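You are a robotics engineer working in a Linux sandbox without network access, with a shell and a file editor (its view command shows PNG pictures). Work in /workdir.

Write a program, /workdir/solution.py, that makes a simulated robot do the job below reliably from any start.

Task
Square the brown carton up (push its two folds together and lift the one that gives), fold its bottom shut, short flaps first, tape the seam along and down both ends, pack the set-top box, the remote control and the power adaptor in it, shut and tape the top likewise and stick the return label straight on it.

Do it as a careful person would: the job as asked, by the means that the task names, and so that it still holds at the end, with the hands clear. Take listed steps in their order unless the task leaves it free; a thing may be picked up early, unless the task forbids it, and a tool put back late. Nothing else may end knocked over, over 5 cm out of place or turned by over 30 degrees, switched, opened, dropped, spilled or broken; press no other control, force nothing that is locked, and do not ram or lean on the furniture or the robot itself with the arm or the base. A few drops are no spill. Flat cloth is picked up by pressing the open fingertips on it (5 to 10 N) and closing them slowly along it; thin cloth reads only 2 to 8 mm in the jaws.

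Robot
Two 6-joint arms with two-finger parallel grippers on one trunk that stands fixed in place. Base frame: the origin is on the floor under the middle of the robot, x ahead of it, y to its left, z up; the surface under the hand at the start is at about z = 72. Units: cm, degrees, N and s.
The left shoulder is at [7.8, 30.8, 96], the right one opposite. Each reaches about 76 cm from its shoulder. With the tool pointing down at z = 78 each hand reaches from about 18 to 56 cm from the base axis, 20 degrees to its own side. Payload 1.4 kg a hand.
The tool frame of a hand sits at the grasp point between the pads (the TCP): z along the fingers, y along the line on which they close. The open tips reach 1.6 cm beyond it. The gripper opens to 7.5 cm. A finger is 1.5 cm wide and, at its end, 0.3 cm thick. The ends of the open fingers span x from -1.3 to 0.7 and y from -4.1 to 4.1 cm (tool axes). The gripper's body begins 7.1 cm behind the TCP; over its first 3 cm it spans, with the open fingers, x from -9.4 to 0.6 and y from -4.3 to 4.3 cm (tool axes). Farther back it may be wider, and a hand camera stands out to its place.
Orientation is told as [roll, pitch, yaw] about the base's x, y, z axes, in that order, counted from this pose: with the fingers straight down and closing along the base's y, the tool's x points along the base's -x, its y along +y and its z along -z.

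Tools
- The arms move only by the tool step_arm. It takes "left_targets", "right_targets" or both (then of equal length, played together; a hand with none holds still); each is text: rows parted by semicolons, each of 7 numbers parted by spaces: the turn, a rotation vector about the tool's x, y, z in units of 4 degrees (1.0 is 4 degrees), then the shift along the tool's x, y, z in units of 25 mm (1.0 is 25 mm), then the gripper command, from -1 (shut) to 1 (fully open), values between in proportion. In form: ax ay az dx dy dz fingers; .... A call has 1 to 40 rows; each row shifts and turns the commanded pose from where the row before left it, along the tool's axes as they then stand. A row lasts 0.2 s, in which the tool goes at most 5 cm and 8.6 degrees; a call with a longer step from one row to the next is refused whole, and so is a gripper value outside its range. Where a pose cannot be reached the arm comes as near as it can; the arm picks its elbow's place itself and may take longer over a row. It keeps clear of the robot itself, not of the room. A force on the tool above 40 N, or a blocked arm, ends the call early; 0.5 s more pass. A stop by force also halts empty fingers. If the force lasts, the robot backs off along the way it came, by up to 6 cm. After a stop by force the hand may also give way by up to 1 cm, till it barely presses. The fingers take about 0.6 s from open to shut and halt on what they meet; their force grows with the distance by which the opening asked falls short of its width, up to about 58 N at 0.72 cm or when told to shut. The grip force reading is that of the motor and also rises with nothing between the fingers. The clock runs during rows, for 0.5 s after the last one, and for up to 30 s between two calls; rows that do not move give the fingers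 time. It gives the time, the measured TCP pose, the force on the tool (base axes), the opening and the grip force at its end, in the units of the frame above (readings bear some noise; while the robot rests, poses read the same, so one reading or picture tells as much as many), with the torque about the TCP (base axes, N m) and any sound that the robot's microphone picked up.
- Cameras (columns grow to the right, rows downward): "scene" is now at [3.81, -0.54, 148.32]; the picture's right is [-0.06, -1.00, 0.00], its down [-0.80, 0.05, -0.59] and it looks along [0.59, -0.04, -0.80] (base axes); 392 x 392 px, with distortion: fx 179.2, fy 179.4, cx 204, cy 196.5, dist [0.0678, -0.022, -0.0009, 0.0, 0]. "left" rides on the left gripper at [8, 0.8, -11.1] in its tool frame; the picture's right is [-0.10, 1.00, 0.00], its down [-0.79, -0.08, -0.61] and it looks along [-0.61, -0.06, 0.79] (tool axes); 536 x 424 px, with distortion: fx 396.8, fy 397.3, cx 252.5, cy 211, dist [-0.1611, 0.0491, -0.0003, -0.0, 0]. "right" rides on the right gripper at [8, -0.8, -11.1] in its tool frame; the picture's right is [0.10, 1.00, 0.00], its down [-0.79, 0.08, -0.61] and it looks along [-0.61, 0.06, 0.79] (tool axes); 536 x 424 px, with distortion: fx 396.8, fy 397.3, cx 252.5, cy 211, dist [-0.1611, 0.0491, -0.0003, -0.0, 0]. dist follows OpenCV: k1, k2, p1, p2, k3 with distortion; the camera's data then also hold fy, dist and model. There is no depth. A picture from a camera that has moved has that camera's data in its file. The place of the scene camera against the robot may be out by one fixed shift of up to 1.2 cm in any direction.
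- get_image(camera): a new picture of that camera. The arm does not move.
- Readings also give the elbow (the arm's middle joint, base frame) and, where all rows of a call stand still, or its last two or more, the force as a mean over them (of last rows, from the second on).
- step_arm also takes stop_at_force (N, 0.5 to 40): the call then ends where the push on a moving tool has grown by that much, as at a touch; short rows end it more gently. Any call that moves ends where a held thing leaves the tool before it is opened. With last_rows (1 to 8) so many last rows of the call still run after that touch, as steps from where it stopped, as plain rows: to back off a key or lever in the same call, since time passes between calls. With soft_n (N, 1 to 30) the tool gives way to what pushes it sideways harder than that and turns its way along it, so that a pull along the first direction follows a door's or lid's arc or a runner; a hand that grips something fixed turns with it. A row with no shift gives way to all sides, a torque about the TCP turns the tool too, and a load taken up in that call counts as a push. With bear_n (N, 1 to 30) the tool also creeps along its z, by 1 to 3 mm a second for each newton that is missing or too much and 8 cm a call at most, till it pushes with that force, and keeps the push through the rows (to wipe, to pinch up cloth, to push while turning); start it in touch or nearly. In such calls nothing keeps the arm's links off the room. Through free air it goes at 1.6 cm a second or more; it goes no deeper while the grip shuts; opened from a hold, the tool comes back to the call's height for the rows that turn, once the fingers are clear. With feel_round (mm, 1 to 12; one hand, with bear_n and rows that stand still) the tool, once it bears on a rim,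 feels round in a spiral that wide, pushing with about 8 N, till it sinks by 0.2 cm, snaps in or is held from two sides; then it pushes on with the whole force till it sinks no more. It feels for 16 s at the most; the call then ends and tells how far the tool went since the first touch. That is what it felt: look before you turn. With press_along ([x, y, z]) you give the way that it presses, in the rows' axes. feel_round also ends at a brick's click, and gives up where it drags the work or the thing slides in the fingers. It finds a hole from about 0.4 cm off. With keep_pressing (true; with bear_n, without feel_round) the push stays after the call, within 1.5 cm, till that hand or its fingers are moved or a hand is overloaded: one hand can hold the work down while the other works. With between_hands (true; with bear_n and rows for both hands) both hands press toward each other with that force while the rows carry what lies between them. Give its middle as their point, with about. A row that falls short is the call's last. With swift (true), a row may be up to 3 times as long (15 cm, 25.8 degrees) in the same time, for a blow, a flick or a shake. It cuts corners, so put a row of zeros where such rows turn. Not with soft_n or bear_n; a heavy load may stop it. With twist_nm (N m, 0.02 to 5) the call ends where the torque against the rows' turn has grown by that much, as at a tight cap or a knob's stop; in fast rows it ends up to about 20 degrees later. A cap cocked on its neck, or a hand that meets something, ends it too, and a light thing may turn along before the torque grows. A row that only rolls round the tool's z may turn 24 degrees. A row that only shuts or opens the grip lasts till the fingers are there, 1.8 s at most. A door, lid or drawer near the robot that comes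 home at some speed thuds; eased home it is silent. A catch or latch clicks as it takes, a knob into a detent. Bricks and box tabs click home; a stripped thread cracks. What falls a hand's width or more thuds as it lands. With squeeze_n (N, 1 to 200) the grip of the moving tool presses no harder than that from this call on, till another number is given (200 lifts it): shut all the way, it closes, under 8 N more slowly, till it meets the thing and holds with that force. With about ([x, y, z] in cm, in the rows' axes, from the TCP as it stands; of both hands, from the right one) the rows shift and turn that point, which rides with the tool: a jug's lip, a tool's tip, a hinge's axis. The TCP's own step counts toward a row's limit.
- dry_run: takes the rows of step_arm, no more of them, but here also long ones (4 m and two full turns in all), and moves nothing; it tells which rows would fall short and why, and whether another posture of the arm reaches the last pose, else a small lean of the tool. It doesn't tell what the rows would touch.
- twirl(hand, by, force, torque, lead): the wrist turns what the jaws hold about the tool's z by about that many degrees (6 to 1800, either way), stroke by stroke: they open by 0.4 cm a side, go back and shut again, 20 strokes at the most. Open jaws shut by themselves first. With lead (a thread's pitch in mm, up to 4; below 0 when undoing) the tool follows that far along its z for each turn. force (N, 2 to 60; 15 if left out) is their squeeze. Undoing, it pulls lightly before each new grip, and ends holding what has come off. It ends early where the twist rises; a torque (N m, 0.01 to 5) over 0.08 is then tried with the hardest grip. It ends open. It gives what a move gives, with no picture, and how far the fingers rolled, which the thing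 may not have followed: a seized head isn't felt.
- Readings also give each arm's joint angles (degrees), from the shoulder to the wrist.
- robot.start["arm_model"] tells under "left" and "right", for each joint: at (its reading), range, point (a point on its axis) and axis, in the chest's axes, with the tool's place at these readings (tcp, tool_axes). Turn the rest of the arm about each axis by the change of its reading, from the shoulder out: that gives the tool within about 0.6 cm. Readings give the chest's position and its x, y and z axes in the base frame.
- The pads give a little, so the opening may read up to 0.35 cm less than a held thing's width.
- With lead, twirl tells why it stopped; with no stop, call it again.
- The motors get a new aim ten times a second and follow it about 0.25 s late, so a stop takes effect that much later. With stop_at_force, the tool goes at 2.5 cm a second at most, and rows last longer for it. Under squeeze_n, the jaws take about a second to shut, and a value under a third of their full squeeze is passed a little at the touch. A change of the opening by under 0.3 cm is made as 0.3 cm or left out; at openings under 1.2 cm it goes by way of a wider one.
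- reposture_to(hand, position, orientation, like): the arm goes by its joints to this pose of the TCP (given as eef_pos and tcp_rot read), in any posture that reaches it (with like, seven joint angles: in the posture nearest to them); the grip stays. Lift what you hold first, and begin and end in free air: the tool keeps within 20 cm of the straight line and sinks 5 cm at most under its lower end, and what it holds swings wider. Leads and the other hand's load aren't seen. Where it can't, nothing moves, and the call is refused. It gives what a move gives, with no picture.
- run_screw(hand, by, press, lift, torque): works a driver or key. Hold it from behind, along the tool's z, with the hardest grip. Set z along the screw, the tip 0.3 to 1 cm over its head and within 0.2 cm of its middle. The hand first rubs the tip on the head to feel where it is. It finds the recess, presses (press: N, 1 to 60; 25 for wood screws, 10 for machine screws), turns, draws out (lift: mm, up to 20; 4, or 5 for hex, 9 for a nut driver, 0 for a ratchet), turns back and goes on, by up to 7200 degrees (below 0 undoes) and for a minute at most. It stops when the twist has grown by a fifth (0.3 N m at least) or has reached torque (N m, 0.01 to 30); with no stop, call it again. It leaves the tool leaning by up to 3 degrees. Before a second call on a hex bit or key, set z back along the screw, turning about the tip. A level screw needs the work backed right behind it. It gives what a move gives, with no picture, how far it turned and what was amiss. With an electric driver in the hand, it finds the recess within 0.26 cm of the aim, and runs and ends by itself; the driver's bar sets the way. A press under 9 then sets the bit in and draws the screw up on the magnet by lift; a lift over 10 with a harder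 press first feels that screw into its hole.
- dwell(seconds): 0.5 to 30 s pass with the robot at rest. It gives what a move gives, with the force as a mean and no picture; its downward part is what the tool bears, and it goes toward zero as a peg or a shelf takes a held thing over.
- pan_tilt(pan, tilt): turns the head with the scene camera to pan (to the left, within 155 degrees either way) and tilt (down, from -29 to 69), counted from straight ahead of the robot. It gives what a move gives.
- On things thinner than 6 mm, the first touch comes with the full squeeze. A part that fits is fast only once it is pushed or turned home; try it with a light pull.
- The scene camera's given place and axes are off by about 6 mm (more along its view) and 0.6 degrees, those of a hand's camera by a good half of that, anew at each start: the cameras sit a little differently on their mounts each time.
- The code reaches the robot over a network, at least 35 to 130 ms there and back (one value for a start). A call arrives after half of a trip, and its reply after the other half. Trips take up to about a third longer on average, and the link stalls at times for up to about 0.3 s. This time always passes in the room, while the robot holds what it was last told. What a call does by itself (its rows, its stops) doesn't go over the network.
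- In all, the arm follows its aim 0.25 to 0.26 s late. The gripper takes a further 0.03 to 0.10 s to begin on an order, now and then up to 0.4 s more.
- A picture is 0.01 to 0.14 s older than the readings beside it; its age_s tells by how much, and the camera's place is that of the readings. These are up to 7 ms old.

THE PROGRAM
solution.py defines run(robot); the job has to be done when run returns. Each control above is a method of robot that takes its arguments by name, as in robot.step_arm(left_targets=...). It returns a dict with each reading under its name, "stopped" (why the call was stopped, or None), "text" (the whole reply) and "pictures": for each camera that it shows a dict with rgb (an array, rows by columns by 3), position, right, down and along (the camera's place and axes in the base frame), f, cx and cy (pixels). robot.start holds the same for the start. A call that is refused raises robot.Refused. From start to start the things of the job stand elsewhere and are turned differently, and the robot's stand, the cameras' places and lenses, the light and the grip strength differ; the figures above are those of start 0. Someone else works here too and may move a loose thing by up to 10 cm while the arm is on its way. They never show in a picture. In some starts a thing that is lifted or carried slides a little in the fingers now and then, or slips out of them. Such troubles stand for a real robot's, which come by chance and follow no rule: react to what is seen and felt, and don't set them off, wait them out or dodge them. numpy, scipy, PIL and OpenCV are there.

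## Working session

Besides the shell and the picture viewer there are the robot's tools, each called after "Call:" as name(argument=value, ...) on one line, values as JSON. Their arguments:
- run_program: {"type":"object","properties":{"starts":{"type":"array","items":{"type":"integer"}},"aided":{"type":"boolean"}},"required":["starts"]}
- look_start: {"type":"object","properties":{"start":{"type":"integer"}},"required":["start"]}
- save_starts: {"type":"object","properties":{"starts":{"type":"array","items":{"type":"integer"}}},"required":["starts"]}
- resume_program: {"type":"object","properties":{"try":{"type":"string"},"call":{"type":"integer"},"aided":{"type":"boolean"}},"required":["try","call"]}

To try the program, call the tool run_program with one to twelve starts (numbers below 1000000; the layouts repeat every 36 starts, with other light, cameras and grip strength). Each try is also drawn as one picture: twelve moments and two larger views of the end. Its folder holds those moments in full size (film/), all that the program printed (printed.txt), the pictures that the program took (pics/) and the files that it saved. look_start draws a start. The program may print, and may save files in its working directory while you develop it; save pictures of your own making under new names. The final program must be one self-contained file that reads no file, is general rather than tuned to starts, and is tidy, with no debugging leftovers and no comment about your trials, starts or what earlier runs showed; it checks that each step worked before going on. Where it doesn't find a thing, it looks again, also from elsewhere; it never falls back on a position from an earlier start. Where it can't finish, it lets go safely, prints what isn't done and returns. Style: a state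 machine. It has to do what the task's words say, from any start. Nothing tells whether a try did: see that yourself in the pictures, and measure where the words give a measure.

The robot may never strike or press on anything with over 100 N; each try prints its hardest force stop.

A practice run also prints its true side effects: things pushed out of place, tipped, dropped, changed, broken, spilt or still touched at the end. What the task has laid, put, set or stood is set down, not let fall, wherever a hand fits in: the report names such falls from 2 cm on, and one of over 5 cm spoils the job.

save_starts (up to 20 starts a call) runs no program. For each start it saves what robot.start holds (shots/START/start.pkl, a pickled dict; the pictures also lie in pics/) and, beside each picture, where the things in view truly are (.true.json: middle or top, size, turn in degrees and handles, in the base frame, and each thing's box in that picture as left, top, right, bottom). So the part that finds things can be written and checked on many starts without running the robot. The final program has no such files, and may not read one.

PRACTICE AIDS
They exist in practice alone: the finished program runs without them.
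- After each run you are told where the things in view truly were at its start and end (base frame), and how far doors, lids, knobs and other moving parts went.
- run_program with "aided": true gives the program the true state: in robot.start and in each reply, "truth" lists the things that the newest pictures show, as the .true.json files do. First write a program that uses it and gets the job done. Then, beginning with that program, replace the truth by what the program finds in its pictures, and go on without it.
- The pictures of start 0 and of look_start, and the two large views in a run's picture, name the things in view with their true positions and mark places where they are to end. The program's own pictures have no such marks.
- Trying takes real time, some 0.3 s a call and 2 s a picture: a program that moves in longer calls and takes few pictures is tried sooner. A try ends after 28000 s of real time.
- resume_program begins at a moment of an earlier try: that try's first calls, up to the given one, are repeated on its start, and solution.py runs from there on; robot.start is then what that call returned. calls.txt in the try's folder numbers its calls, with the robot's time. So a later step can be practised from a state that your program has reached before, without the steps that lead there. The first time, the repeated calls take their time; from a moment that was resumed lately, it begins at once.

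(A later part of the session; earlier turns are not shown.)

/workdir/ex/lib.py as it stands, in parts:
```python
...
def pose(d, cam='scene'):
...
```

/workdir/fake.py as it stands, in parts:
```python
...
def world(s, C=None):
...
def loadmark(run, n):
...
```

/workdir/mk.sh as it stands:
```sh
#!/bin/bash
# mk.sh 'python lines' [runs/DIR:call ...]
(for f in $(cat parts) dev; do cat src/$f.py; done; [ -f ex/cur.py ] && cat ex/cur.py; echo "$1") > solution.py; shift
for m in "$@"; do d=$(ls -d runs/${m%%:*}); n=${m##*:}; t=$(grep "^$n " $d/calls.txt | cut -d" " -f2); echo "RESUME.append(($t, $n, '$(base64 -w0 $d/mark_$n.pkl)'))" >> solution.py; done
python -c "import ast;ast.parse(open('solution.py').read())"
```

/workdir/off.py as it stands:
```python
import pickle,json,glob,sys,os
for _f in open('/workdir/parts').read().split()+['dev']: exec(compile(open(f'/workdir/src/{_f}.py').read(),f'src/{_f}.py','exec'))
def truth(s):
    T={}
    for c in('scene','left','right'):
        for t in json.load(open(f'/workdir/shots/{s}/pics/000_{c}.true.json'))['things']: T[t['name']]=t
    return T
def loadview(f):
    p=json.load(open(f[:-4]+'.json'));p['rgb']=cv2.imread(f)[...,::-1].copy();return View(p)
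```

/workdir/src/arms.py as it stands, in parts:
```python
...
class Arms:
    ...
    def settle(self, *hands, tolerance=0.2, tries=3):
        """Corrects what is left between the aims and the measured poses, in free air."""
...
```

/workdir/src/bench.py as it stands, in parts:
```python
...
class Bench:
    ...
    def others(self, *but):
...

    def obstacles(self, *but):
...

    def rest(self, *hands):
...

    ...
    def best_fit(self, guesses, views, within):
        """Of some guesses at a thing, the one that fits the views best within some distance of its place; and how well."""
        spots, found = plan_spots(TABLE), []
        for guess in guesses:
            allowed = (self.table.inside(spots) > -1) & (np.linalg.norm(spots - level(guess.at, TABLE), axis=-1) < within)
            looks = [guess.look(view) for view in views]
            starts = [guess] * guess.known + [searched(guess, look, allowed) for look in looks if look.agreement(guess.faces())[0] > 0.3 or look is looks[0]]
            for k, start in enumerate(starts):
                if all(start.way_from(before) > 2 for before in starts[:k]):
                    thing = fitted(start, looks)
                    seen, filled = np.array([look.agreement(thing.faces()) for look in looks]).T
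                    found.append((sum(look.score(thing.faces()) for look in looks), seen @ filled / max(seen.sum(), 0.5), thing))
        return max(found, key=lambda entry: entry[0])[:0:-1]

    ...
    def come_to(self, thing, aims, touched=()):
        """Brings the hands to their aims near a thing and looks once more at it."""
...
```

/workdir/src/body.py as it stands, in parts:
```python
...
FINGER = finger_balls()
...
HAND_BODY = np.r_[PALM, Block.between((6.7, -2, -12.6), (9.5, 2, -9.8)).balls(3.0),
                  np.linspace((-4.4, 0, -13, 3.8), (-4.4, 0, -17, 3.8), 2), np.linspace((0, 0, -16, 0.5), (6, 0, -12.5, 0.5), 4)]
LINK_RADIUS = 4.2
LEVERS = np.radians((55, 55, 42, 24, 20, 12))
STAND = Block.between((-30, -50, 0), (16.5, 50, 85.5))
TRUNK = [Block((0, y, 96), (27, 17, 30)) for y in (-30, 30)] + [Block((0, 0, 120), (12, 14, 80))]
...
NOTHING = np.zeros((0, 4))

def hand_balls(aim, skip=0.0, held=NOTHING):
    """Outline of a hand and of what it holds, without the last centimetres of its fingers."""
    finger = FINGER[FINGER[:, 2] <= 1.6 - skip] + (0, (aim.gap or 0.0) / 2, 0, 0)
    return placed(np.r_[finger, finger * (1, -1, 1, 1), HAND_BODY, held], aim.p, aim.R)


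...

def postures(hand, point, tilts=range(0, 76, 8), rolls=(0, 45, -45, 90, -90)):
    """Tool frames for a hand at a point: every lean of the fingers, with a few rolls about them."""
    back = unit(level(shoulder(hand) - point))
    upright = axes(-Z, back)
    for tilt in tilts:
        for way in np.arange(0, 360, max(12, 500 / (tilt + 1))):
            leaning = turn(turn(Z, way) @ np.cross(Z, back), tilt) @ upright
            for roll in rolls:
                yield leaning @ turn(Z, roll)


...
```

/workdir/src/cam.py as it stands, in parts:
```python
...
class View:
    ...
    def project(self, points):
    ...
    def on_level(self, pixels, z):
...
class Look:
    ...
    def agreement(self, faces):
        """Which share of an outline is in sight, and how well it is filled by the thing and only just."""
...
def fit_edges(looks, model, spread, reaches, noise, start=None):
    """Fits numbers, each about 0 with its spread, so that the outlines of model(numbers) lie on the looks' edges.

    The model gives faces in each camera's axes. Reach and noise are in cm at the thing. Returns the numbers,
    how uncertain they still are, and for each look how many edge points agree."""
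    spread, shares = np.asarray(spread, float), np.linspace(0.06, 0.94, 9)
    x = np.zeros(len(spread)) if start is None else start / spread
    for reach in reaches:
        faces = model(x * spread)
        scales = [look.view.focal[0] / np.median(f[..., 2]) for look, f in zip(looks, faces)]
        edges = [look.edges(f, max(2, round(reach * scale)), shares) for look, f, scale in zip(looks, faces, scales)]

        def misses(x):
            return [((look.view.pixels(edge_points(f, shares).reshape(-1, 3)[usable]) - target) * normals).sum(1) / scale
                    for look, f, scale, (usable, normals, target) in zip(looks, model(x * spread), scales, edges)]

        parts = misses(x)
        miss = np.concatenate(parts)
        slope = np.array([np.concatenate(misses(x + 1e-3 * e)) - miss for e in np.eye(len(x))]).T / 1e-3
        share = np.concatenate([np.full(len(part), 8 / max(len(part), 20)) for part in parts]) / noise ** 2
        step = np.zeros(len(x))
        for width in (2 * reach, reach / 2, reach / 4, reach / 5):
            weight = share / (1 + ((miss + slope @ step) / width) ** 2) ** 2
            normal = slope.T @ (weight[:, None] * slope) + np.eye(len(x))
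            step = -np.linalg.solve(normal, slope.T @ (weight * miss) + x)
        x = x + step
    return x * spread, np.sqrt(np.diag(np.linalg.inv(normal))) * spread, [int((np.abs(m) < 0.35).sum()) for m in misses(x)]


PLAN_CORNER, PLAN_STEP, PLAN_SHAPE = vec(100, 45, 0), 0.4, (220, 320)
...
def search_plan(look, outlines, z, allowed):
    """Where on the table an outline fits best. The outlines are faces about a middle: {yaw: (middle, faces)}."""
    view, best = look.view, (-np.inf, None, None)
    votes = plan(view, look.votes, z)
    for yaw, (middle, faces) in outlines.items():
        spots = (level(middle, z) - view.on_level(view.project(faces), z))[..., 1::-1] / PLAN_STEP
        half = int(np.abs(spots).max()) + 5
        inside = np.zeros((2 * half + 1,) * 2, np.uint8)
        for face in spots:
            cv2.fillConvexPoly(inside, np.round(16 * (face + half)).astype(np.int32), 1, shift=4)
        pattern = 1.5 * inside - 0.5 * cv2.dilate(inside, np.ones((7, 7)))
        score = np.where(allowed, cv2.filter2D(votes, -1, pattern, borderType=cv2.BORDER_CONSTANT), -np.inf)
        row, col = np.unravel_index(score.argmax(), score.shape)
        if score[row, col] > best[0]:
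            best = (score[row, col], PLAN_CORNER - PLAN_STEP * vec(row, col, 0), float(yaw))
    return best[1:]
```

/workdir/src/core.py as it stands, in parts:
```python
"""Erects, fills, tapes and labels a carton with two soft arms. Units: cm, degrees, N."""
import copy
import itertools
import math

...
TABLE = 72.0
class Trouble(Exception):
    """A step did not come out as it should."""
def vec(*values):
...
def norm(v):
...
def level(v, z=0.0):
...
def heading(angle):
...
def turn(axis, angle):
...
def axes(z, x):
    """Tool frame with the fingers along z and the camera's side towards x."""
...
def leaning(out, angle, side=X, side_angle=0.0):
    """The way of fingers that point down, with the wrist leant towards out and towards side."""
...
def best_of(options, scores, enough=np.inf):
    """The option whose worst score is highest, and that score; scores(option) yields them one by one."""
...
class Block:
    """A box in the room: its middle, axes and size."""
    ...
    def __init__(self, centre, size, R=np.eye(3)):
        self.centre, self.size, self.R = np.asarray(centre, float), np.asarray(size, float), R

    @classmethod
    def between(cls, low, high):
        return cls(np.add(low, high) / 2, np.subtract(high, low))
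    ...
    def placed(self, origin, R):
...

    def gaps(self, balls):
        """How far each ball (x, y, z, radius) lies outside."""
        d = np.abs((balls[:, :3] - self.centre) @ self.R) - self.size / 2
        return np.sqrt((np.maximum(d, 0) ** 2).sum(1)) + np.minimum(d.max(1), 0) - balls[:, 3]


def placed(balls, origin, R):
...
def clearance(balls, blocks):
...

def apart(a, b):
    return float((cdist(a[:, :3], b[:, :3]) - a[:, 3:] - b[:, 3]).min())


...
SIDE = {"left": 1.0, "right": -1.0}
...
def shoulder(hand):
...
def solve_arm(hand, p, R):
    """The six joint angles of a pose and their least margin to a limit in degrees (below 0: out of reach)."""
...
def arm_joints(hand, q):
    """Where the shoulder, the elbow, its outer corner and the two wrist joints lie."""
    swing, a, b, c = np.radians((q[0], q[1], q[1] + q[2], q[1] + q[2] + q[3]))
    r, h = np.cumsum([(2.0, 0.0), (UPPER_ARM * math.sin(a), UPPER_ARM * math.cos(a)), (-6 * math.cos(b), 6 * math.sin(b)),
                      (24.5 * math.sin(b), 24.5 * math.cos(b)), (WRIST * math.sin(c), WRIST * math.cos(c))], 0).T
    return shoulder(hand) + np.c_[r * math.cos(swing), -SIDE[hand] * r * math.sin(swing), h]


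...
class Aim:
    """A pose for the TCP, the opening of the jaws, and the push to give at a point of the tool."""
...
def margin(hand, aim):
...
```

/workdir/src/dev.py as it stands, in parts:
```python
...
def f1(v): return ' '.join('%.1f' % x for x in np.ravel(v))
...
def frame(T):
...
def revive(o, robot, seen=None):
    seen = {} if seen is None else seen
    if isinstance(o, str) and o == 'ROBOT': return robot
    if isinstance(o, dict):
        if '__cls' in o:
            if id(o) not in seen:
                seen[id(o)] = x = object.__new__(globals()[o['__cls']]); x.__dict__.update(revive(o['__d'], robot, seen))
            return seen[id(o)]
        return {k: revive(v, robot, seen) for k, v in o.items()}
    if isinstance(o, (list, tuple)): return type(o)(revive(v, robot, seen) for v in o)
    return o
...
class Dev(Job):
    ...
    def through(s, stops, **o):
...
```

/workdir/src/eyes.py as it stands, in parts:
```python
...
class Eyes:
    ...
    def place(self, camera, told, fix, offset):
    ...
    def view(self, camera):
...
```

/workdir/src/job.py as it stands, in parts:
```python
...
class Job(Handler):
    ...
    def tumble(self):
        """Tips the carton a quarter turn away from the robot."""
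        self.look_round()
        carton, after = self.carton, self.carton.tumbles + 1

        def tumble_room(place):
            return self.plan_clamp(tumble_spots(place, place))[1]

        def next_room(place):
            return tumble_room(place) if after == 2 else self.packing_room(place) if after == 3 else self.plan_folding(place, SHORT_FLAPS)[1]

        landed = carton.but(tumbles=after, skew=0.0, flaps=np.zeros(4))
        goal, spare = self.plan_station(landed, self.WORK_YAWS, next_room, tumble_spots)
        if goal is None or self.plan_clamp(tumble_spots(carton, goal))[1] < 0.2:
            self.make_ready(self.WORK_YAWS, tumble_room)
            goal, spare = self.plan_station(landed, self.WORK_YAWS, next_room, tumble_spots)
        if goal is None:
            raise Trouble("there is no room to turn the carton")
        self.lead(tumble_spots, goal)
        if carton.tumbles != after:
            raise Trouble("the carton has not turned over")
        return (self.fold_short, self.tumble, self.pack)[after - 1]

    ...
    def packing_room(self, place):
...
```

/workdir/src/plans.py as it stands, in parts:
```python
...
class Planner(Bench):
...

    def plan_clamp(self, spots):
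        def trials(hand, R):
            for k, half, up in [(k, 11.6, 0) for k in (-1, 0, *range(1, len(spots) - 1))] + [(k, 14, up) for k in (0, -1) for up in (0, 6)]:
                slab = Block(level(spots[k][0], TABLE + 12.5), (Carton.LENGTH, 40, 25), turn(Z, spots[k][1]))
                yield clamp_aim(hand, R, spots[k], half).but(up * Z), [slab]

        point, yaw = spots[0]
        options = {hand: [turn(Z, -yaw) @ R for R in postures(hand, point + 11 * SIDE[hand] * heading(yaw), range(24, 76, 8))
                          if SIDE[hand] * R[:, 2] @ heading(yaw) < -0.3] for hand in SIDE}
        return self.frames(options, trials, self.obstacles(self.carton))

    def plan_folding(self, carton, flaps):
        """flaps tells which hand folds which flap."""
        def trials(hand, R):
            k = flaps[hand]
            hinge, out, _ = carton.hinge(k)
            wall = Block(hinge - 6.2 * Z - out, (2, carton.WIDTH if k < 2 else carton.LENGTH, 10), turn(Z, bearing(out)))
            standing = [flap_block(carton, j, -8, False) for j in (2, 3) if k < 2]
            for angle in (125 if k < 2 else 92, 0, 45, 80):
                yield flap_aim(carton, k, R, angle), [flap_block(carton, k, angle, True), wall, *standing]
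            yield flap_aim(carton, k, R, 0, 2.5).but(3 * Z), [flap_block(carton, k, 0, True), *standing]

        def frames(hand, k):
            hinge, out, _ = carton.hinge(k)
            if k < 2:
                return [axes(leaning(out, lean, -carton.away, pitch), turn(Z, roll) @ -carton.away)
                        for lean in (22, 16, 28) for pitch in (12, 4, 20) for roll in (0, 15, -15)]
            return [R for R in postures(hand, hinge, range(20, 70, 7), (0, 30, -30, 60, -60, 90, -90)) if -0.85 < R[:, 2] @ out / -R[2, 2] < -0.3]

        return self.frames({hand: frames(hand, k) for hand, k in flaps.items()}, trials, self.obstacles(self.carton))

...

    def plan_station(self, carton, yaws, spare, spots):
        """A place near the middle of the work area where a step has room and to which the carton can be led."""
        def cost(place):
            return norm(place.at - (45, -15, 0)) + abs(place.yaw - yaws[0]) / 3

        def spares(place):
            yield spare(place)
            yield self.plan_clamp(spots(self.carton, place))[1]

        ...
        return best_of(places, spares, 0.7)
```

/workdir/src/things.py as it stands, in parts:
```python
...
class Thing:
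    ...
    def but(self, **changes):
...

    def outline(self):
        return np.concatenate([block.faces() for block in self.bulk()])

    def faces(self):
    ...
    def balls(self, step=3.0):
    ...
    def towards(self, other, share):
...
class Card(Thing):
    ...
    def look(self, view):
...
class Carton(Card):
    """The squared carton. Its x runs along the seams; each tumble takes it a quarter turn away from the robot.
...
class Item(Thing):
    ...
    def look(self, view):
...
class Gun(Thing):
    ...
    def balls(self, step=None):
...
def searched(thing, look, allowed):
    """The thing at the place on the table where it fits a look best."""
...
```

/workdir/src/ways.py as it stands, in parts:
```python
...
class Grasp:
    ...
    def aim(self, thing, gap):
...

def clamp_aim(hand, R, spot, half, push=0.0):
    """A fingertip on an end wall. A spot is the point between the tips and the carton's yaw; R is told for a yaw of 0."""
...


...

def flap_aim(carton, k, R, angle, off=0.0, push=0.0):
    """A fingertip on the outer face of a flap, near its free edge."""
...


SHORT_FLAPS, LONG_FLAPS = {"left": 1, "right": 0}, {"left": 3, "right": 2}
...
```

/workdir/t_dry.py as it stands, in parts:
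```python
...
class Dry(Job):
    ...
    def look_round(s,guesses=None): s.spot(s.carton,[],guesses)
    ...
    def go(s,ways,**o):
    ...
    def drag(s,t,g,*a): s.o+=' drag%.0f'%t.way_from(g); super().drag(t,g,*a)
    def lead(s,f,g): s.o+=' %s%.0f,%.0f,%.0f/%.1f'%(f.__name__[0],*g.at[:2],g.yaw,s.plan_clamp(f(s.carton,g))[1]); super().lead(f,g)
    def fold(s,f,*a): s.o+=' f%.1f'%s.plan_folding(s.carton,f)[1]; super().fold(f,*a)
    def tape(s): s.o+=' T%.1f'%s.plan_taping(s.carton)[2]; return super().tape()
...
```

```bash
cd /workdir; python - <<'E'
import re
def sub(f,a,b,cnt=1):
    s=open(f).read(); assert a in s,(f,a); open(f,'w').write(s.replace(a,b) if cnt==0 else s.replace(a,b,cnt))
def between(f,a,b,new):
    s=open(f).read(); i=s.index(a); j=s.index(b,i); open(f,'w').write(s[:i]+new+s[j:])
open('ed.py','w').write('''def sub(f,a,b,cnt=1):
    f='/workdir/src/%s.py'%f; s=open(f).read(); assert a in s,(f,a); open(f,'w').write(s.replace(a,b) if cnt==0 else s.replace(a,b,cnt))
def between(f,a,b,new):
    f='/workdir/src/%s.py'%f; s=open(f).read(); i=s.index(a); j=s.index(b,i) if b else len(s); open(f,'w').write(s[:i]+new+s[j:])
''')
from ed import *
between('ways','def clamp_aim','def flap_aim','''class Stage:
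    """The carton on its way to a goal, which may lie a tumble ahead: its yaw, tilt and bulk, and where it is held."""

    def __init__(self, carton, goal, share):
        step, bulk = carton.towards(goal, share), carton.bulk()[0]
        self.yaw, self.tilt = step.yaw, 90 * share * (goal.tumbles - carton.tumbles)
        R = step.R @ turn(X, self.tilt)
        middle = bulk.centre - carton.height * Z
        height = np.abs(R[2]) @ bulk.size / 2 - R[2] @ middle + 0.8 * heading(2 * self.tilt)[1]
        centre = level(step.at, TABLE + height - 0.3 * (self.tilt == 90))
        self.bulk = Block(middle, bulk.size).placed(centre, R)
        self.point = centre + R @ (Y, -Z, 2 * Y, 1.5 * Z)[carton.tumbles]


def stages(carton, goal):
    return [Stage(carton, goal, share) for share in np.linspace(0, 1, 7)]


def clamp_aim(hand, R, stage, off=0.0, push=0.0):
    """Fingertips on an end wall: the spread ones of the left hand turn the carton, the shut ones of the right back it.

    R is told in the carton's own frame."""
    gap, follow = (6.0, 1.0) if hand == "left" else (0.0, 0.7)
    R, out = turn(Z, stage.yaw) @ turn(X, follow * stage.tilt) @ R, SIDE[hand] * heading(stage.yaw)
    corner = vec(0.7 if R[:, 0] @ out < 0 else -1.3, 0, 1.6)
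    return Aim(stage.point + (Carton.LENGTH / 2 + off) * out - R @ corner, R, gap, -push * out, corner)


''')
between('plans','    def plan_clamp','    def plan_folding','''    def plan_clamp(self, carton, goal):
        """The frames of the hands that lead the carton to a goal."""
        way = stages(carton, goal)

        def trials(hand, R):
            for k, off, up in [(k, 0.3, 0) for k in (-1, 0, 3)] + [(k, 3, up) for k in (0, -1) for up in (0, 5)]:
                slab = Block(level(way[k].point, TABLE + 12.5), (Carton.LENGTH, 40, 25), turn(Z, way[k].yaw))
                yield clamp_aim(hand, R, way[k], off).but(up * Z), [slab]

        def options(hand):
            first = 45 if goal.tumbles > carton.tumbles else 0
            for lean, pitch, flip in itertools.product((55, 45, 65, 35, 75), (0, 12, -12, 24, -24, 36, 48), (1, -1)):
                for roll in (0,) if hand == "left" else (0, 30, -30):
                    yield turn(X, -first - pitch) @ axes(leaning(SIDE[hand] * X, lean), flip * Z) @ turn(Z, roll)

        frames, spare = self.frames({hand: options(hand) for hand in SIDE}, trials, self.obstacles(self.carton))
        return frames, min(spare, *(clearance(stage.bulk.balls(4), [STAND, *self.others(self.carton)]) + 0.5 for stage in way[2:]))

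''')
between('plans','    def plan_station',None,'''    def plan_station(self, carton, yaws, spare):
        """A place near the middle of the work area where a step has room and to which the carton can be led."""
        def cost(place):
            return norm(place.at - (45, -15, 0)) + abs(place.yaw - yaws[0]) / 3

        def spares(place):
            yield spare(place)
            yield self.plan_clamp(self.carton, place)[1]

        places = itertools.islice(self.places(carton, np.arange(39, 56, 2), np.arange(-35, -6, 2), yaws, cost, 1.5, self.carton), 60)
        return best_of(places, spares, 0.7)
''')
between('moves','    def lead','    def fold','''    def lead(self, goal):
        """Holds the carton between the fingertips by its end walls and leads it to a goal."""
        arms, carton = self.arms, self.carton
        frames, spare = self.plan_clamp(carton, goal)
        if spare < -0.8:
            raise Trouble("the carton is out of reach")

        def stop(stage, off=0.0, push=0.0, up=0.0):
            return {hand: clamp_aim(hand, frames[hand], stage, off, push).but(up * Z) for hand in SIDE}

        self.come_to(carton, stop(Stage(carton, goal, 0), 3.5, up=5))
        way, push = stages(carton, goal), 7 if carton.tumbles == 3 else 5
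        self.go(stop(way[0], 2), speed=2)
        arms.settle(*SIDE)
        self.through([stop(way[0]), stop(way[0], push=push)], speed=0.7, hold=2)
        if abs(norm(arms.now("left").point - arms.now("right").point) - Carton.LENGTH) > 1.6:
            raise Trouble("the carton is not between the fingers")
        self.through([stop(stage, push=push) for stage in way[1:]], speed=1.5, spin=4, hold=2)
        self.through([stop(way[-1]), stop(way[-1], 3), stop(way[-1], 3.5, up=5)], speed=1.5)
        before = carton.but(at=goal.at, yaw=goal.yaw)
        self.rest()
        self.look_round([goal, before] if goal.tumbles != before.tumbles else [goal])

    def make_ready(self, yaws, spare):
        """Slides the carton to a place where the next step has room, unless it stands at one."""
        now = spare(self.carton)
        if now < 0.4:
            goal, then = self.plan_station(self.carton, yaws, spare)
            if then > now + 0.2:
                self.lead(goal)

''')
between('job','        def tumble_room','        if carton.tumbles != after','''        def tumble_room(place):
            return self.plan_clamp(place, place.tumbled())[1]

        def next_room(place):
            return tumble_room(place) if after == 2 else self.packing_room(place) if after == 3 else self.plan_folding(place, SHORT_FLAPS)[1]

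        goal, _ = self.plan_station(carton.tumbled(), self.WORK_YAWS, next_room)
        if goal is None or self.plan_clamp(carton, goal)[1] < 0.2:
            self.make_ready(self.WORK_YAWS, tumble_room)
            goal, _ = self.plan_station(carton.tumbled(), self.WORK_YAWS, next_room)
        if goal is None:
            raise Trouble("there is no room to turn the carton")
        self.lead(goal)
''')
sub('things','''    def outline(self):
        half, faces''','''    def tumbled(self):
        return self.but(tumbles=self.tumbles + 1, skew=0.0, flaps=np.zeros(4))

    def outline(self):
        half, faces''')
E
cat t_dry.py; ./mk.sh "STOP_AT=[('tumble',2),'fold_short']; TRACE=('tumble',); SLOW=('tumble',)" 043_start14:80
```

```text
from fake import *
def _cmd(s,h,a): s.last_q[h]=solve_arm(h,a.p,a.R)[0]; return a.p,a.R
Arms.command=_cmd
class Dry(Job):
    def views(s,*h): return []
    def look_round(s,guesses=None): s.spot(s.carton,[],guesses)
    def spot(s,thing,views,guesses=None,within=0):
        if guesses: g=guesses[0]; thing.__class__,thing.__dict__=type(g),dict(vars(g),known=True)
        return True
    def holding(s,h): return h in s.held
    def go(s,ways,**o):
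        s.arms.heard='snap'
        for h,w in ways.items():
            for a in (w if isinstance(w,list) else [w]):
                if margin(h,a)<0: s.o+=' !%s%.0f'%(h[0],margin(h,a))
        super().go(ways,**o)
    def pick(s,t,g): s.o+=' %s%.0f/%.1f'%(g.hand[0].upper(),math.degrees(math.acos(-g.R[2,2])),s.grasp_room(g,t,t)); super().pick(t,g)
    def put(s,h,p): s.o+='>%.0f,%.0f'%tuple(p.at[:2])*isinstance(p,Item); super().put(h,p)
    def drag(s,t,g,*a): s.o+=' drag%.0f'%t.way_from(g); super().drag(t,g,*a)
    def lead(s,f,g): s.o+=' %s%.0f,%.0f,%.0f/%.1f'%(f.__name__[0],*g.at[:2],g.yaw,s.plan_clamp(f(s.carton,g))[1]); super().lead(f,g)
    def fold(s,f,*a): s.o+=' f%.1f'%s.plan_folding(s.carton,f)[1]; super().fold(f,*a)
    def tape(s): s.o+=' T%.1f'%s.plan_taping(s.carton)[2]; return super().tape()
    def release(s,h,p,g):
        if p.floor>TABLE: s.o+=' P%.1f'%s.plan_packing(*s.held[h],s.carton)[2]
        super().release(h,p,g)
for k in map(int,sys.argv[1:]):
    b=world(k,Dry); b.o=''; t0=time.time()
    if k==8: b.gun.at[1]=-57
    b.gun_home,b.taping=None,[Grasp("right",*next(b.gun.holds()))]; b.parking=vec(b.table.front+22,b.table.right+6,0); b.rest()
    st=b.park_gun
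    try:
        for n in range(25):
            if st: st=st(); b.o+=' |'
    except Trouble as e: b.o+=' TROUBLE %s %s'%(st.__name__,e)
    print(k,b.o,'%.0fs %.0fs'%(time.time()-t0,b.arms.robot.t),flush=True)
```

Call:
resume_program(try="043_start14", call=80, aided=true)

```text
start 14: the program did not end by itself; ended at 164 s after 7 calls; force stops 0; side effects: none; picture: runs/046_start14/film.png
truly, at the start (base frame, cm): brown carton middle [41.0, -13.4, 72.2], turned -88.0 degrees; set-top box middle [30.5, 11.8, 73.4], turned 117.0 degrees; brown carton inside top [36.8, -13.5, 79.8], turned -88.0 degrees; remote control middle [44.9, 20.1, 73.0], turned 17.0 degrees; power adaptor middle [47.5, 6.9, 73.5], turned 150.0 degrees; return label middle [62.3, 10.9, 79.5], turned -73.0 degrees; brown carton front bottom flap middle [32.3, -13.7, 72.2], turned to 0.0 degrees (shut 90.0, open 0.0); brown carton left bottom flap middle [32.6, -10.2, 72.8], turned to 0.0 degrees (shut 90.0, open 0.0); brown carton left wall middle [40.8, -9.9, 72.8], turned to 2.0 degrees (shut 90.0, open 0.0); brown carton back bottom flap middle [32.9, -28.7, 73.1], turned to 0.0 degrees (shut 90.0, open 0.0); brown carton back wall middle [41.6, -28.4, 73.1], turned to 178.0 degrees (shut 90.0, open 0.0); brown carton front top flap middle [49.6, -13.0, 72.2], turned to 0.0 degrees (shut 90.0, open 0.0); brown carton left top flap middle [49.1, -9.5, 72.8], turned to 0.0 degrees (shut 90.0, open 0.0); brown carton back top flap middle [50.2, -28.0, 73.1], turned to 0.0 degrees (shut 90.0, open 0.0); blue tape gun middle [51.7, -46.1, 74.9], turned -2.0 degrees; label feeder middle [65.4, 11.8, 75.7], turned -73.0 degrees
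truly, at the end (base frame, cm): brown carton middle [41.2, -22.5, 72.2], turned -86.0 degrees; set-top box middle [30.5, 11.8, 73.4], turned 117.0 degrees; remote control middle [44.9, 20.1, 73.0], turned 17.0 degrees; power adaptor middle [47.5, 6.9, 73.5], turned 150.0 degrees; return label middle [62.3, 10.9, 79.5], turned -73.0 degrees; brown carton left wall middle [40.4, -11.0, 79.9], turned to 92.3 degrees (shut 90.0, open 0.0); brown carton right wall middle [42.0, -33.3, 79.9], turned to 92.3 degrees (shut 90.0, open 0.0); brown carton right bottom flap middle [33.7, -33.9, 79.9], turned to -0.0 degrees (shut 90.0, open 0.0); brown carton left top flap middle [48.6, -10.5, 79.9], turned to 1.2 degrees (shut 90.0, open 0.0); brown carton left bottom flap middle [32.2, -11.6, 79.9], turned to -0.0 degrees (shut 90.0, open 0.0); brown carton right top flap middle [50.2, -32.8, 79.9], turned to -0.0 degrees (shut 90.0, open 0.0); brown carton back wall middle [41.2, -21.9, 87.5], turned to 87.7 degrees (shut 90.0, open 0.0); blue tape gun middle [33.5, -51.8, 74.9], turned 29.0 degrees; brown carton back bottom flap middle [32.6, -22.5, 87.5], turned to -0.0 degrees (shut 90.0, open 0.0); brown carton back top flap middle [49.8, -21.3, 87.6], turned to -1.1 degrees (shut 90.0, open 0.0); brown carton front bottom flap middle [32.6, -23.1, 72.2], turned to 0.7 degrees (shut 90.0, open 0.0)
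truly, parts that move: brown carton front bottom flap turns from 90 (shut) to 0 (open) degrees: 0 at the start, 0 to 0.7 on the way, 0.7 at the end; brown carton left bottom flap turns from 90 (shut) to 0 (open) degrees: 0 at the start, 0 to 0 on the way, -0 at the end; brown carton left wall turns from 90 (shut) to 0 (open) degrees: 2 at the start, 2 to 92.3 on the way, 92.3 at the end; brown carton back bottom flap turns from 90 (shut) to 0 (open) degrees: 0 at the start, 0 to 0 on the way, -0 at the end; brown carton back wall turns from 90 (shut) to 0 (open) degrees: 178 at the start, 87.7 to 178 on the way, 87.7 at the end; brown carton front top flap turns from 90 (shut) to 0 (open) degrees: 0 at the start, 0 to 0 on the way, 0 at the end; brown carton left top flap turns from 90 (shut) to 0 (open) degrees: 0 at the start, 0 to 1.2 on the way, 1.2 at the end; brown carton back top flap turns from 90 (shut) to 0 (open) degrees: 0 at the start, -1.1 to 0 on the way, -1.1 at the end
```

```bash
cd /workdir; cat last.sh; tail -20 runs/046*/printed.txt
```

```text
#!/bin/bash
ls -d /workdir/runs/*/ | sort -V | tail -${1:-1} | head -1
```

```bash
cd /workdir; ls runs/046*; tail -8 runs/046*/calls.txt; cat runs/046*/printed.txt | wc; sed -i 's/def lead(s,f,g): .*/def lead(s,g): s.o+=" %s%.0f,%.0f,%.0f\/%.1f"%("st"[g.tumbles-s.carton.tumbles],*g.at[:2],g.yaw,s.plan_clamp(s.carton,g)[1]); super().lead(g)/' t_dry.py; time python t_dry.py 14
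```

```text
calls.txt
film
film.png
mark_80.pkl
pics
printed.txt
solution.py
80 137.3 s get_image
81 137.4 s get_image
82 162.2 s step_arm
83 162.9 s step_arm
84 163.7 s step_arm
85 163.8 s get_image
86 163.8 s get_image
87 163.9 s get_image
      0       0       0
14  R0/2.5 | | | t45,-15,85/0.5 | f1.4 | s43,-13,124/0.5 f1.1 | T1.3 R15/1.9 !l-5 | t45,-15,95/0.8 | t45,-15,95/1.3 | R0/1.9 P0.7 | L0/2.5>32,2 R8/1.9 P0.8 | R14/2.5 P0.5 | | f1.4 | s41,-15,124/0.2 f1.2 | T1.6 R15/1.9 | R0/2.5 | | 110s 603s
real	1m51.934s
user	1m49.269s
sys	0m0.215s
```

```bash
cd /workdir; ls runs/046*/pics; python - <<'E'
from fake import *
import cProfile,pstats
j=loadmark('046_start14',80)
r=j.arms.robot; r.T={}; r.n=80; r.pics=[f for f in sorted(glob.glob('runs/046_start14/pics/*.png')) if not f.split('/')[-1].startswith('000')]
print(r.pics)
for h in SIDE: r.pose[h]=j.arms.sent[h]
j.name='x'
pr=cProfile.Profile(); pr.enable()
try: j.tumble()
except Exception as e:
    import traceback; traceback.print_exc()
pr.disable(); pstats.Stats(pr).sort_stats('cumtime').print_stats(22)
E
```

```text
100_scene.json
100_scene.png
101_scene.json
101_scene.png
106_scene.json
106_scene.png
107_left.json
107_left.png
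108_right.json
108_right.png
['runs/046_start14/pics/100_scene.png', 'runs/046_start14/pics/101_scene.png', 'runs/046_start14/pics/106_scene.png', 'runs/046_start14/pics/107_left.png', 'runs/046_start14/pics/108_right.png']
         17095687 function calls (17095367 primitive calls) in 25.278 seconds

   Ordered by: cumulative time
   List reduced from 492 to 22 due to restriction <22>

   ncalls  tottime  percall  cumtime  percall filename:lineno(function)
        1    0.001    0.001   25.276   25.276 src/job.py:115(tumble)
    245/5    0.089    0.000   24.739    4.948 src/core.py:76(best_of)
        1    0.000    0.000   24.083   24.083 src/plans.py:142(plan_station)
      180    0.001    0.000   23.981    0.133 src/plans.py:147(spares)
      122    0.005    0.000   23.867    0.196 src/plans.py:8(frames)
    48139    0.074    0.000   21.446    0.000 src/plans.py:14(<genexpr>)
    31032    0.462    0.000   17.763    0.001 src/body.py:40(room)
       62    0.002    0.000   15.314    0.247 src/plans.py:52(plan_clamp)
       60    0.000    0.000    9.355    0.156 src/job.py:123(next_room)
       60    0.002    0.000    9.354    0.156 src/plans.py:70(plan_folding)
   284926    4.855    0.000    8.837    0.000 src/core.py:121(gaps)
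   239506    0.135    0.000    8.745    0.000 {built-in method builtins.min}
    35785    0.029    0.000    8.720    0.000 src/core.py:131(clearance)
   287125    0.238    0.000    8.610    0.000 src/core.py:132(<genexpr>)
   971245    4.163    0.000    4.163    0.000 {method 'reduce' of 'numpy.ufunc' objects}
    19207    0.131    0.000    2.736    0.000 src/body.py:30(link_balls)
   285878    0.145    0.000    2.585    0.000 {method 'max' of 'numpy.ndarray' objects}
    10664    0.044    0.000    2.095    0.000 src/plans.py:72(trials)
    34365    0.423    0.000    2.018    0.000 src/body.py:24(hand_balls)
   140428    0.265    0.000    1.934    0.000 src/core.py:60(turn)

Traceback (most recent call last):
  File "<stdin>", line 9, in <module>
  File "src/job.py", line 132, in tumble
    self.lead(goal)
    ~~~~~~~~~^^^^^^
  File "src/moves.py", line 122, in lead
    self.come_to(carton, stop(Stage(carton, goal, 0), 3.5, up=5))
    ~~~~~~~~~~~~^^^^^^^^^^^^^^^^^^^^^^^^^^^^^^^^^^^^^^^^^^^^^^^^^
  File "src/bench.py", line 104, in come_to
    if not self.spot(thing, self.views(*aims)):
                            ~~~~~~~~~~^^^^^^^
  File "src/bench.py", line 36, in views
    return [self.eyes.view(camera) for camera in ("scene", *hands)]
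            ~~~~~~~~~~~~~~^^^^^^^^
  File "src/eyes.py", line 45, in view
    view = self.picture(camera)[0]
           ~~~~~~~~~~~~^^^^^^^^
  File "src/eyes.py", line 34, in picture
    view = View(arms.robot.get_image(camera=camera)["pictures"][camera])
                ~~~~~~~~~~~~~~~~~~~~^^^^^^^^^^^^^^^
  File "/workdir/fake.py", line 21, in get_image
    f = s.pics.pop(0); assert camera in f, (camera, f)
                              ^^^^^^^^^^^
AssertionError: ('left', 'runs/046_start14/pics/106_scene.png')
```

```bash
cd /workdir; python - <<'E'
from fake import *
j=loadmark('046_start14',80)
r=j.arms.robot; r.T={}; r.n=80; r.pics=[f for f in sorted(glob.glob('runs/046_start14/pics/*.png'))][1:]
for h in SIDE: r.pose[h]=j.arms.sent[h]
j.name='x'
try: j.tumble()
except Exception as e:
    import traceback; traceback.print_exc()
E
```

```text
bash:  6531 Killed                     python - <<'E'
from fake import *
j=loadmark('046_start14',80)
r=j.arms.robot; r.T={}; r.n=80; r.pics=[f for f in sorted(glob.glob('runs/046_start14/pics/*.png'))][1:]
for h in SIDE: r.pose[h]=j.arms.sent[h]
j.name='x'
try: j.tumble()
except Exception as e:
    import traceback; traceback.print_exc()
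E
```

```bash
cd /workdir; python - <<'E'
from ed import *
sub('cam','''        spots = (level(middle, z) - view.on_level(view.project(faces), z))[..., 1::-1] / PLAN_STEP
''','''        spots = np.clip((level(middle, z) - view.on_level(view.project(faces), z))[..., 1::-1], -45, 45) / PLAN_STEP
''')
sub('cam','look.view.focal[0] / np.median(f[..., 2]) for','look.view.focal[0] / max(8, np.median(f[..., 2])) for')
sub('bench','''            starts = [guess] * guess.known + [searched(guess, look, allowed) for look in looks if look.agreement(guess.faces())[0] > 0.3 or look is looks[0]]
''','''            above = [look for look in looks[1:] if look.view.at[2] > guess.height + 14 and look.agreement(guess.faces())[0] > 0.3]
            starts = [guess] * guess.known + [searched(guess, look, allowed) for look in looks[:1] + above]
''')
between('core','    def gaps(self','def apart','''
def gaps(balls, blocks):
    """How far each ball (x, y, z, radius) lies outside each block."""
    x, y, z = (np.abs(np.array([block.planes for block in blocks]) @ np.c_[balls[:, :3], np.ones(len(balls))].T)
               - np.array([block.size for block in blocks])[..., None] / 2).transpose(1, 0, 2)
    inside = np.maximum(np.maximum(x, y), z)
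    return np.where(inside < 0, inside, np.sqrt(np.maximum(x, 0) ** 2 + np.maximum(y, 0) ** 2 + np.maximum(z, 0) ** 2)) - balls[:, 3]


def placed(balls, origin, R):
    moved = balls.copy()
    moved[:, :3] = origin + balls[:, :3] @ R.T
    return moved


def clearance(balls, blocks):
    return float(gaps(balls, blocks).min()) if len(blocks) else 99.0


''')
sub('core','''np.asarray(size, float), R

    @classmethod''','''np.asarray(size, float), R
        self.planes = np.column_stack([R.T, -R.T @ self.centre])

    @classmethod''')
sub('core','np.c_[balls[:, :3], np.ones(len(balls))].T','np.vstack([balls[:, :3].T, np.ones(len(balls))])')
sub('core','import copy\n','import copy\nimport functools\n')
between('body','def hand_balls','def postures','''@functools.lru_cache(64)
def hand_outline(gap, skip):
    finger = FINGER[FINGER[:, 2] <= 1.6 - skip] + (0, gap / 2, 0, 0)
    return np.concatenate([finger, finger * (1, -1, 1, 1), HAND_BODY])


def hand_balls(aim, skip=0.0, held=NOTHING):
    """Outline of a hand and of what it holds, without the last centimetres of its fingers."""
    return placed(np.concatenate([hand_outline(round(aim.gap or 0.0, 1), skip), held]), aim.p, aim.R)


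def link_balls(hand, q):
    return np.column_stack([LINK_SHARES @ arm_joints(hand, q), np.full(len(LINK_SHARES), LINK_RADIUS)])


def arm_balls(hand, aim, held=NOTHING):
    return np.concatenate([hand_balls(aim, held=held), link_balls(hand, solve_arm(hand, aim.p, aim.R)[0])])


def room(hand, aim, blocks, touched=(), held=NOTHING, other=None):
    """What a pose has to spare: from the joints' limits, from things, from the other arm and, beyond the
    fingertips, from what they touch."""
    q, reach = solve_arm(hand, aim.p, aim.R)
    spare = min(reach / 5 - 0.4, 2.5)
    if spare < -0.4:
        return spare - 3
    own, links = hand_balls(aim, held=held), link_balls(hand, q)
    whole = np.concatenate([own, links])
    spare = min(spare, clearance(own, TRUNK), clearance(whole, [STAND, *blocks]) - 0.3)
    if spare > -1 and len(touched):
        balls = np.concatenate([hand_balls(aim, 2.0), links])
        scale = 8 / np.minimum(np.abs((balls[:, :3] - aim.tip) @ aim.R[:, 2]) + (balls[:, 3] > 0) * 8 + 0.1, 8)
        spare = min(spare, (gaps(balls, touched) * scale).min())
    if spare > -1 and other is not None:
        spare = min(spare, apart(whole, other) - 1.5)
    return float(spare)


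''')
sub('body','LINK_RADIUS = 4.2\n','LINK_RADIUS = 4.2\nLINK_SHARES = np.r_[np.linspace(*np.eye(5)[:2], 5)[2:], np.linspace(*np.eye(5)[2:4], 6), np.eye(5)[4:]]\n')
sub('core','''    return shoulder(hand) + np.c_[r * math.cos(swing), -SIDE[hand] * r * math.sin(swing), h]''','''    return shoulder(hand) + np.column_stack([r * math.cos(swing), -SIDE[hand] * r * math.sin(swing), h])''')
sub('dev','''x.__dict__.update(revive(o['__d'], robot, seen))''','''x.__dict__.update(revive(o['__d'], robot, seen))
                if isinstance(x, Block): x.__init__(x.centre, x.size, x.R)''')
E
grep -n "\.gaps(" src/*.py; python - <<'E'
from fake import *
import cProfile,pstats
j=loadmark('046_start14',80)
r=j.arms.robot; r.T={}; r.n=80; r.pics=[f for f in sorted(glob.glob('runs/046_start14/pics/*.png'))][1:]
for h in SIDE: r.pose[h]=j.arms.sent[h]
j.name='x'
j.look_round(); c=j.carton
for at,yaw in (((45,-15,0),95),((45,-15,0),85),((43,-13,0),95),((41,-19,0),95)):
    g=c.tumbled().but(at=vec(*at),yaw=yaw); t=time.time()
    fr,sp=j.plan_clamp(c,g); way=stages(c,g)
    print(at,yaw,round(sp,2),'%.2fs'%(time.time()-t),[round(clearance(s.bulk.balls(4),[STAND,*j.others(c)]),1) for s in way],j.plan_folding(g,SHORT_FLAPS)[1])
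    for h in SIDE: print('  ',h,[(round(margin(h,clamp_aim(h,fr[h],s))),round(room(h,clamp_aim(h,fr[h],s),j.obstacles(c)),1)) for s in way], f1(fr[h][:,2]))
E
```

```text
(45, -15, 0) 95 -0.27 0.07s [8.4, 9.4, 10.2, 9.5, 8.3, 6.7, 5.5] 1.3973539703859048
   left [(31, 2.5), (51, 2.5), (59, 2.5), (49, 2.5), (39, 2.5), (30, 2.5), (22, 2.5)] -0.8 -0.4 -0.4
   right [(20, 0.7), (27, 2.5), (34, 2.5), (40, 2.5), (46, 2.5), (36, 2.5), (27, 2.5)] 0.6 -0.8 -0.3
(45, -15, 0) 85 0.46 0.11s [8.4, 9.6, 10.6, 9.8, 8.8, 7.8, 6.5] 1.397353970386379
   left [(9, 0.8), (26, 1.6), (39, 2.5), (30, 2.5), (22, 2.5), (16, 2.5), (10, 1.5)] -1.0 -0.2 -0.2
   right [(21, 0.8), (27, 2.5), (33, 2.5), (38, 2.5), (34, 2.5), (28, 2.5), (22, 2.5)] 0.7 -0.6 -0.4
(43, -13, 0) 95 -0.22 0.07s [8.4, 9.8, 9.6, 8.6, 7.2, 5.2, 3.5] 1.397353970385893
   left [(31, 2.5), (50, 2.5), (58, 2.5), (49, 2.5), (39, 2.5), (30, 2.5), (22, 2.5)] -0.8 -0.4 -0.4
   right [(27, 1.7), (34, 2.5), (41, 2.5), (46, 2.5), (35, 2.5), (25, 2.5), (16, 2.5)] 0.6 -0.7 -0.4
(41, -19, 0) 95 -0.27 0.09s [8.4, 8.8, 8.9, 10.2, 10.5, 9.8, 9.8] 1.397353970385893
   left [(31, 2.5), (51, 2.5), (60, 2.5), (52, 2.5), (42, 2.5), (32, 2.5), (23, 2.5)] -0.8 -0.4 -0.4
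   right [(20, 0.7), (26, 2.5), (33, 2.5), (39, 2.5), (43, 2.5), (33, 2.5), (26, 2.5)] 0.6 -0.8 -0.3
```

```bash
cd /workdir; python - <<'E'
from ed import *
sub('ways','''    gap, follow = (6.0, 1.0) if hand == "left" else (0.0, 0.7)
''','''    gap, follow = CLAMPING[hand]
''')
sub('ways','class Stage:','''CLAMPING = {"left": (6.0, 1.0), "right": (0.0, 0.45)}


class Stage:''')
sub('plans','first = 45 if goal.tumbles > carton.tumbles else 0','first = way[3].tilt * CLAMPING[hand][1]')
E
python - <<'E'
from fake import *
b=world(14); b.gun.at=vec(40,-58,0)
for fo in (.7,.45,.2):
  CLAMPING['right']=(0,fo); o=[]
  for tb,yaw in ((0,92),(1,130),(2,95)):
    for at in ((37,-20,0),(41,-22,0),(45,-15,0),(46,-28,0),(52,-20,0)):
        c=b.carton=Carton(vec(*at),yaw).but(known=True,tumbles=tb); g=c.tumbled().but(at=vec(45,-15,0),yaw=95)
        o.append(round(b.plan_clamp(c,g)[1],1))
  print(fo,o)
E
./mk.sh "STOP_AT=[('tumble',2),'fold_short']; TRACE=('tumble',); SLOW=('tumble',)" 043_start14:80
```

```text
0.7 [1.1, 0.7, 1.3, 0.2, 1.5, -0.6, -5.0, -0.2, -10.0, -8.0, 0.7, 1.3, 1.3, 0.2, 1.3]
0.45 [1.4, 1.4, 1.4, 0.8, 1.5, -0.6, -5.0, -0.2, -8.7, -7.8, 0.7, 1.3, 1.3, 0.9, 1.3]
0.2 [1.2, 1.3, 1.2, 0.9, 1.2, -0.6, -5.0, -0.2, -8.7, -7.6, 0.7, 1.3, 1.3, 0.9, 1.3]
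```

Call:
resume_program(try="043_start14", call=80, aided=true)

```text
start 14: the program ran to its end; ended at 172 s after 38 calls; force stops 0; side effects: none; picture: runs/047_start14/film.png
truly, at the start (base frame, cm): brown carton middle [41.0, -13.4, 72.2], turned -88.0 degrees; set-top box middle [30.5, 11.8, 73.4], turned 117.0 degrees; brown carton inside top [36.8, -13.5, 79.8], turned -88.0 degrees; remote control middle [44.9, 20.1, 73.0], turned 17.0 degrees; power adaptor middle [47.5, 6.9, 73.5], turned 150.0 degrees; return label middle [62.3, 10.9, 79.5], turned -73.0 degrees; brown carton front bottom flap middle [32.3, -13.7, 72.2], turned to 0.0 degrees (shut 90.0, open 0.0); brown carton left bottom flap middle [32.6, -10.2, 72.8], turned to 0.0 degrees (shut 90.0, open 0.0); brown carton left wall middle [40.8, -9.9, 72.8], turned to 2.0 degrees (shut 90.0, open 0.0); brown carton back bottom flap middle [32.9, -28.7, 73.1], turned to 0.0 degrees (shut 90.0, open 0.0); brown carton back wall middle [41.6, -28.4, 73.1], turned to 178.0 degrees (shut 90.0, open 0.0); brown carton front top flap middle [49.6, -13.0, 72.2], turned to 0.0 degrees (shut 90.0, open 0.0); brown carton left top flap middle [49.1, -9.5, 72.8], turned to 0.0 degrees (shut 90.0, open 0.0); brown carton back top flap middle [50.2, -28.0, 73.1], turned to 0.0 degrees (shut 90.0, open 0.0); blue tape gun middle [51.7, -46.1, 74.9], turned -2.0 degrees; label feeder middle [65.4, 11.8, 75.7], turned -73.0 degrees
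truly, at the end (base frame, cm): brown carton middle [41.7, -20.4, 72.2], turned -86.0 degrees; set-top box middle [30.5, 11.8, 73.4], turned 117.0 degrees; remote control middle [44.9, 20.1, 73.0], turned 17.0 degrees; power adaptor middle [47.5, 6.9, 73.5], turned 150.0 degrees; return label middle [62.3, 10.9, 79.5], turned -73.0 degrees; blue tape gun middle [33.5, -51.8, 74.9], turned 29.0 degrees; brown carton right bottom flap middle [34.6, -35.1, 79.2], turned to -0.0 degrees (shut 90.0, open 0.0); brown carton back bottom flap middle [33.5, -27.0, 86.3], turned to 0.0 degrees (shut 90.0, open 0.0); brown carton back wall middle [42.1, -26.3, 86.3], turned to 113.3 degrees (shut 90.0, open 0.0); brown carton back top flap middle [50.7, -25.6, 86.4], turned to -1.0 degrees (shut 90.0, open 0.0); brown carton front bottom flap middle [33.1, -21.1, 72.2], turned to 0.9 degrees (shut 90.0, open 0.0); brown carton left bottom flap middle [32.8, -13.0, 79.3], turned to 1.4 degrees (shut 90.0, open 0.0)
truly, parts that move: brown carton front bottom flap turns from 90 (shut) to 0 (open) degrees: 0 at the start, 0 to 0.9 on the way, 0.9 at the end; brown carton left bottom flap turns from 90 (shut) to 0 (open) degrees: 0 at the start, 0 to 1.5 on the way, 1.4 at the end; brown carton left wall turns from 90 (shut) to 0 (open) degrees: 2 at the start, 2 to 99.4 on the way, 66.7 at the end; brown carton back bottom flap turns from 90 (shut) to 0 (open) degrees: 0 at the start, 0 to 0 on the way, 0 at the end; brown carton back wall turns from 90 (shut) to 0 (open) degrees: 178 at the start, 80.6 to 178 on the way, 113.3 at the end; brown carton front top flap turns from 90 (shut) to 0 (open) degrees: 0 at the start, 0 to 0 on the way, 0 at the end; brown carton left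 top flap turns from 90 (shut) to 0 (open) degrees: 0 at the start, 0 to 1.2 on the way, 1.2 at the end; brown carton back top flap turns from 90 (shut) to 0 (open) degrees: 0 at the start, -1.1 to 0 on the way, -1 at the end
88 l z79.4 d[0.2 0.1 0.2] P[0 -0 -0] F[-3 3 4] r0 | r z79.9 d[0.1 0.1 0.2] P[-0 0 0] F[1 -3 1] r1
92 l z79.2 d[0.0 0.1 -0.0] P[0 -0 -0] F[-2 3 4] r1 | r z79.6 d[0.2 -0.2 -0.1] P[-0 0 0] F[3 -4 -2] r1
    c[40.5 -22.3 79.9] v[1.0 0.1 0.0] 92/93 f-0,-0,1,-0
94 l z79.4 d[0.0 -0.0 0.1] P[0 -5 -0] F[-2 9 3] r0 | r z79.7 d[0.1 0.0 -0.0] P[-0 5 0] F[2 -7 -1] r0
    c[40.5 -22.3 79.9] v[1.0 0.0 -0.0] 91/93 f-0,-0,1,-0
96 l z82.7 d[0.1 0.0 -0.0] P[0 -5 -0] F[-1 3 -4] r0 | r z83.4 d[0.0 0.2 0.2] P[-0 5 0] F[-1 -4 -2] r1
    c[40.5 -21.3 79.8] v[1.0 0.0 -0.0] 95/93 f2,-0,1,-0
98 l z85.0 d[-0.1 0.1 -0.3] P[0 -5 -0] F[-2 4 -4] r1 | r z86.3 d[-0.1 0.4 0.4] P[-0 5 0] F[2 -5 -2] r2
    c[40.5 -20.7 79.8] v[1.0 0.0 -0.0] 99/93 f2,-0,1,-0
100 l z87.2 d[-0.2 -0.5 0.2] P[0 -5 -0] F[-5 5 -0] r1 | r z87.8 d[-0.3 0.6 0.4] P[-0 5 0] F[-5 2 -0] r1
    c[41.0 -19.8 79.8] v[1.0 0.1 -0.0] 96/93 f1,-0,1,0
102 l z88.9 d[-0.1 -1.7 1.6] P[0 -5 -0] F[-5 2 0] r5 | r z88.6 d[-0.6 1.8 0.9] P[-0 5 0] F[-4 1 -1] r4
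    c[41.0 -20.3 79.9] v[1.0 0.1 -0.0] 92/93 f1,-0,1,0
104 l z87.8 d[-0.2 -1.5 1.2] P[0 -5 -0] F[-9 3 0] r4 | r z88.0 d[-0.5 1.7 1.2] P[-0 5 0] F[-4 2 0] r4
    c[41.0 -20.3 79.9] v[1.0 0.1 -0.0] 92/93 f1,-0,1,0
106 l z85.5 d[-0.2 -1.4 1.0] P[0 -5 -0] F[-10 2 0] r4 | r z87.9 d[-0.5 2.4 3.4] P[-0 5 0] F[-7 3 7] r6
    c[41.0 -19.8 79.8] v[1.0 0.1 -0.0] 96/93 f1,-0,1,0
108 l z85.2 d[0.1 -0.2 0.7] P[0 -0 -0] F[-4 0 -0] r2 | r z87.8 d[-0.2 1.5 3.3] P[-0 0 0] F[-0 2 9] r5
    c[41.2 -20.1 80.0] v[1.0 0.1 -0.0] 94/93 f1,-0,1,0
110 l z84.5 d[-0.3 -0.1 0.0] P[0 -0 -0] F[10 -1 -1] r1 | r z87.2 d[-0.1 0.6 2.7] P[-0 0 0] F[-7 2 10] r4
    c[41.2 -22.8 79.5] v[1.0 0.1 -0.0] 73/93 f1,-0,1,0
112 l z89.6 d[-0.1 -0.1 0.1] P[0 -0 -0] F[-7 -0 -2] r1 | r z89.4 d[-0.2 0.1 -0.1] P[-0 0 0] F[-1 1 -2] r1
    c[41.2 -23.5 79.2] v[1.0 0.1 -0.0] 67/93 f1,-0,1,0
tumble: the carton has not turned over
80 tumble: T0 @41,-23,95 e[0.0 0.7 0.6 0.3] w67/69 f1,-0,1,0
```

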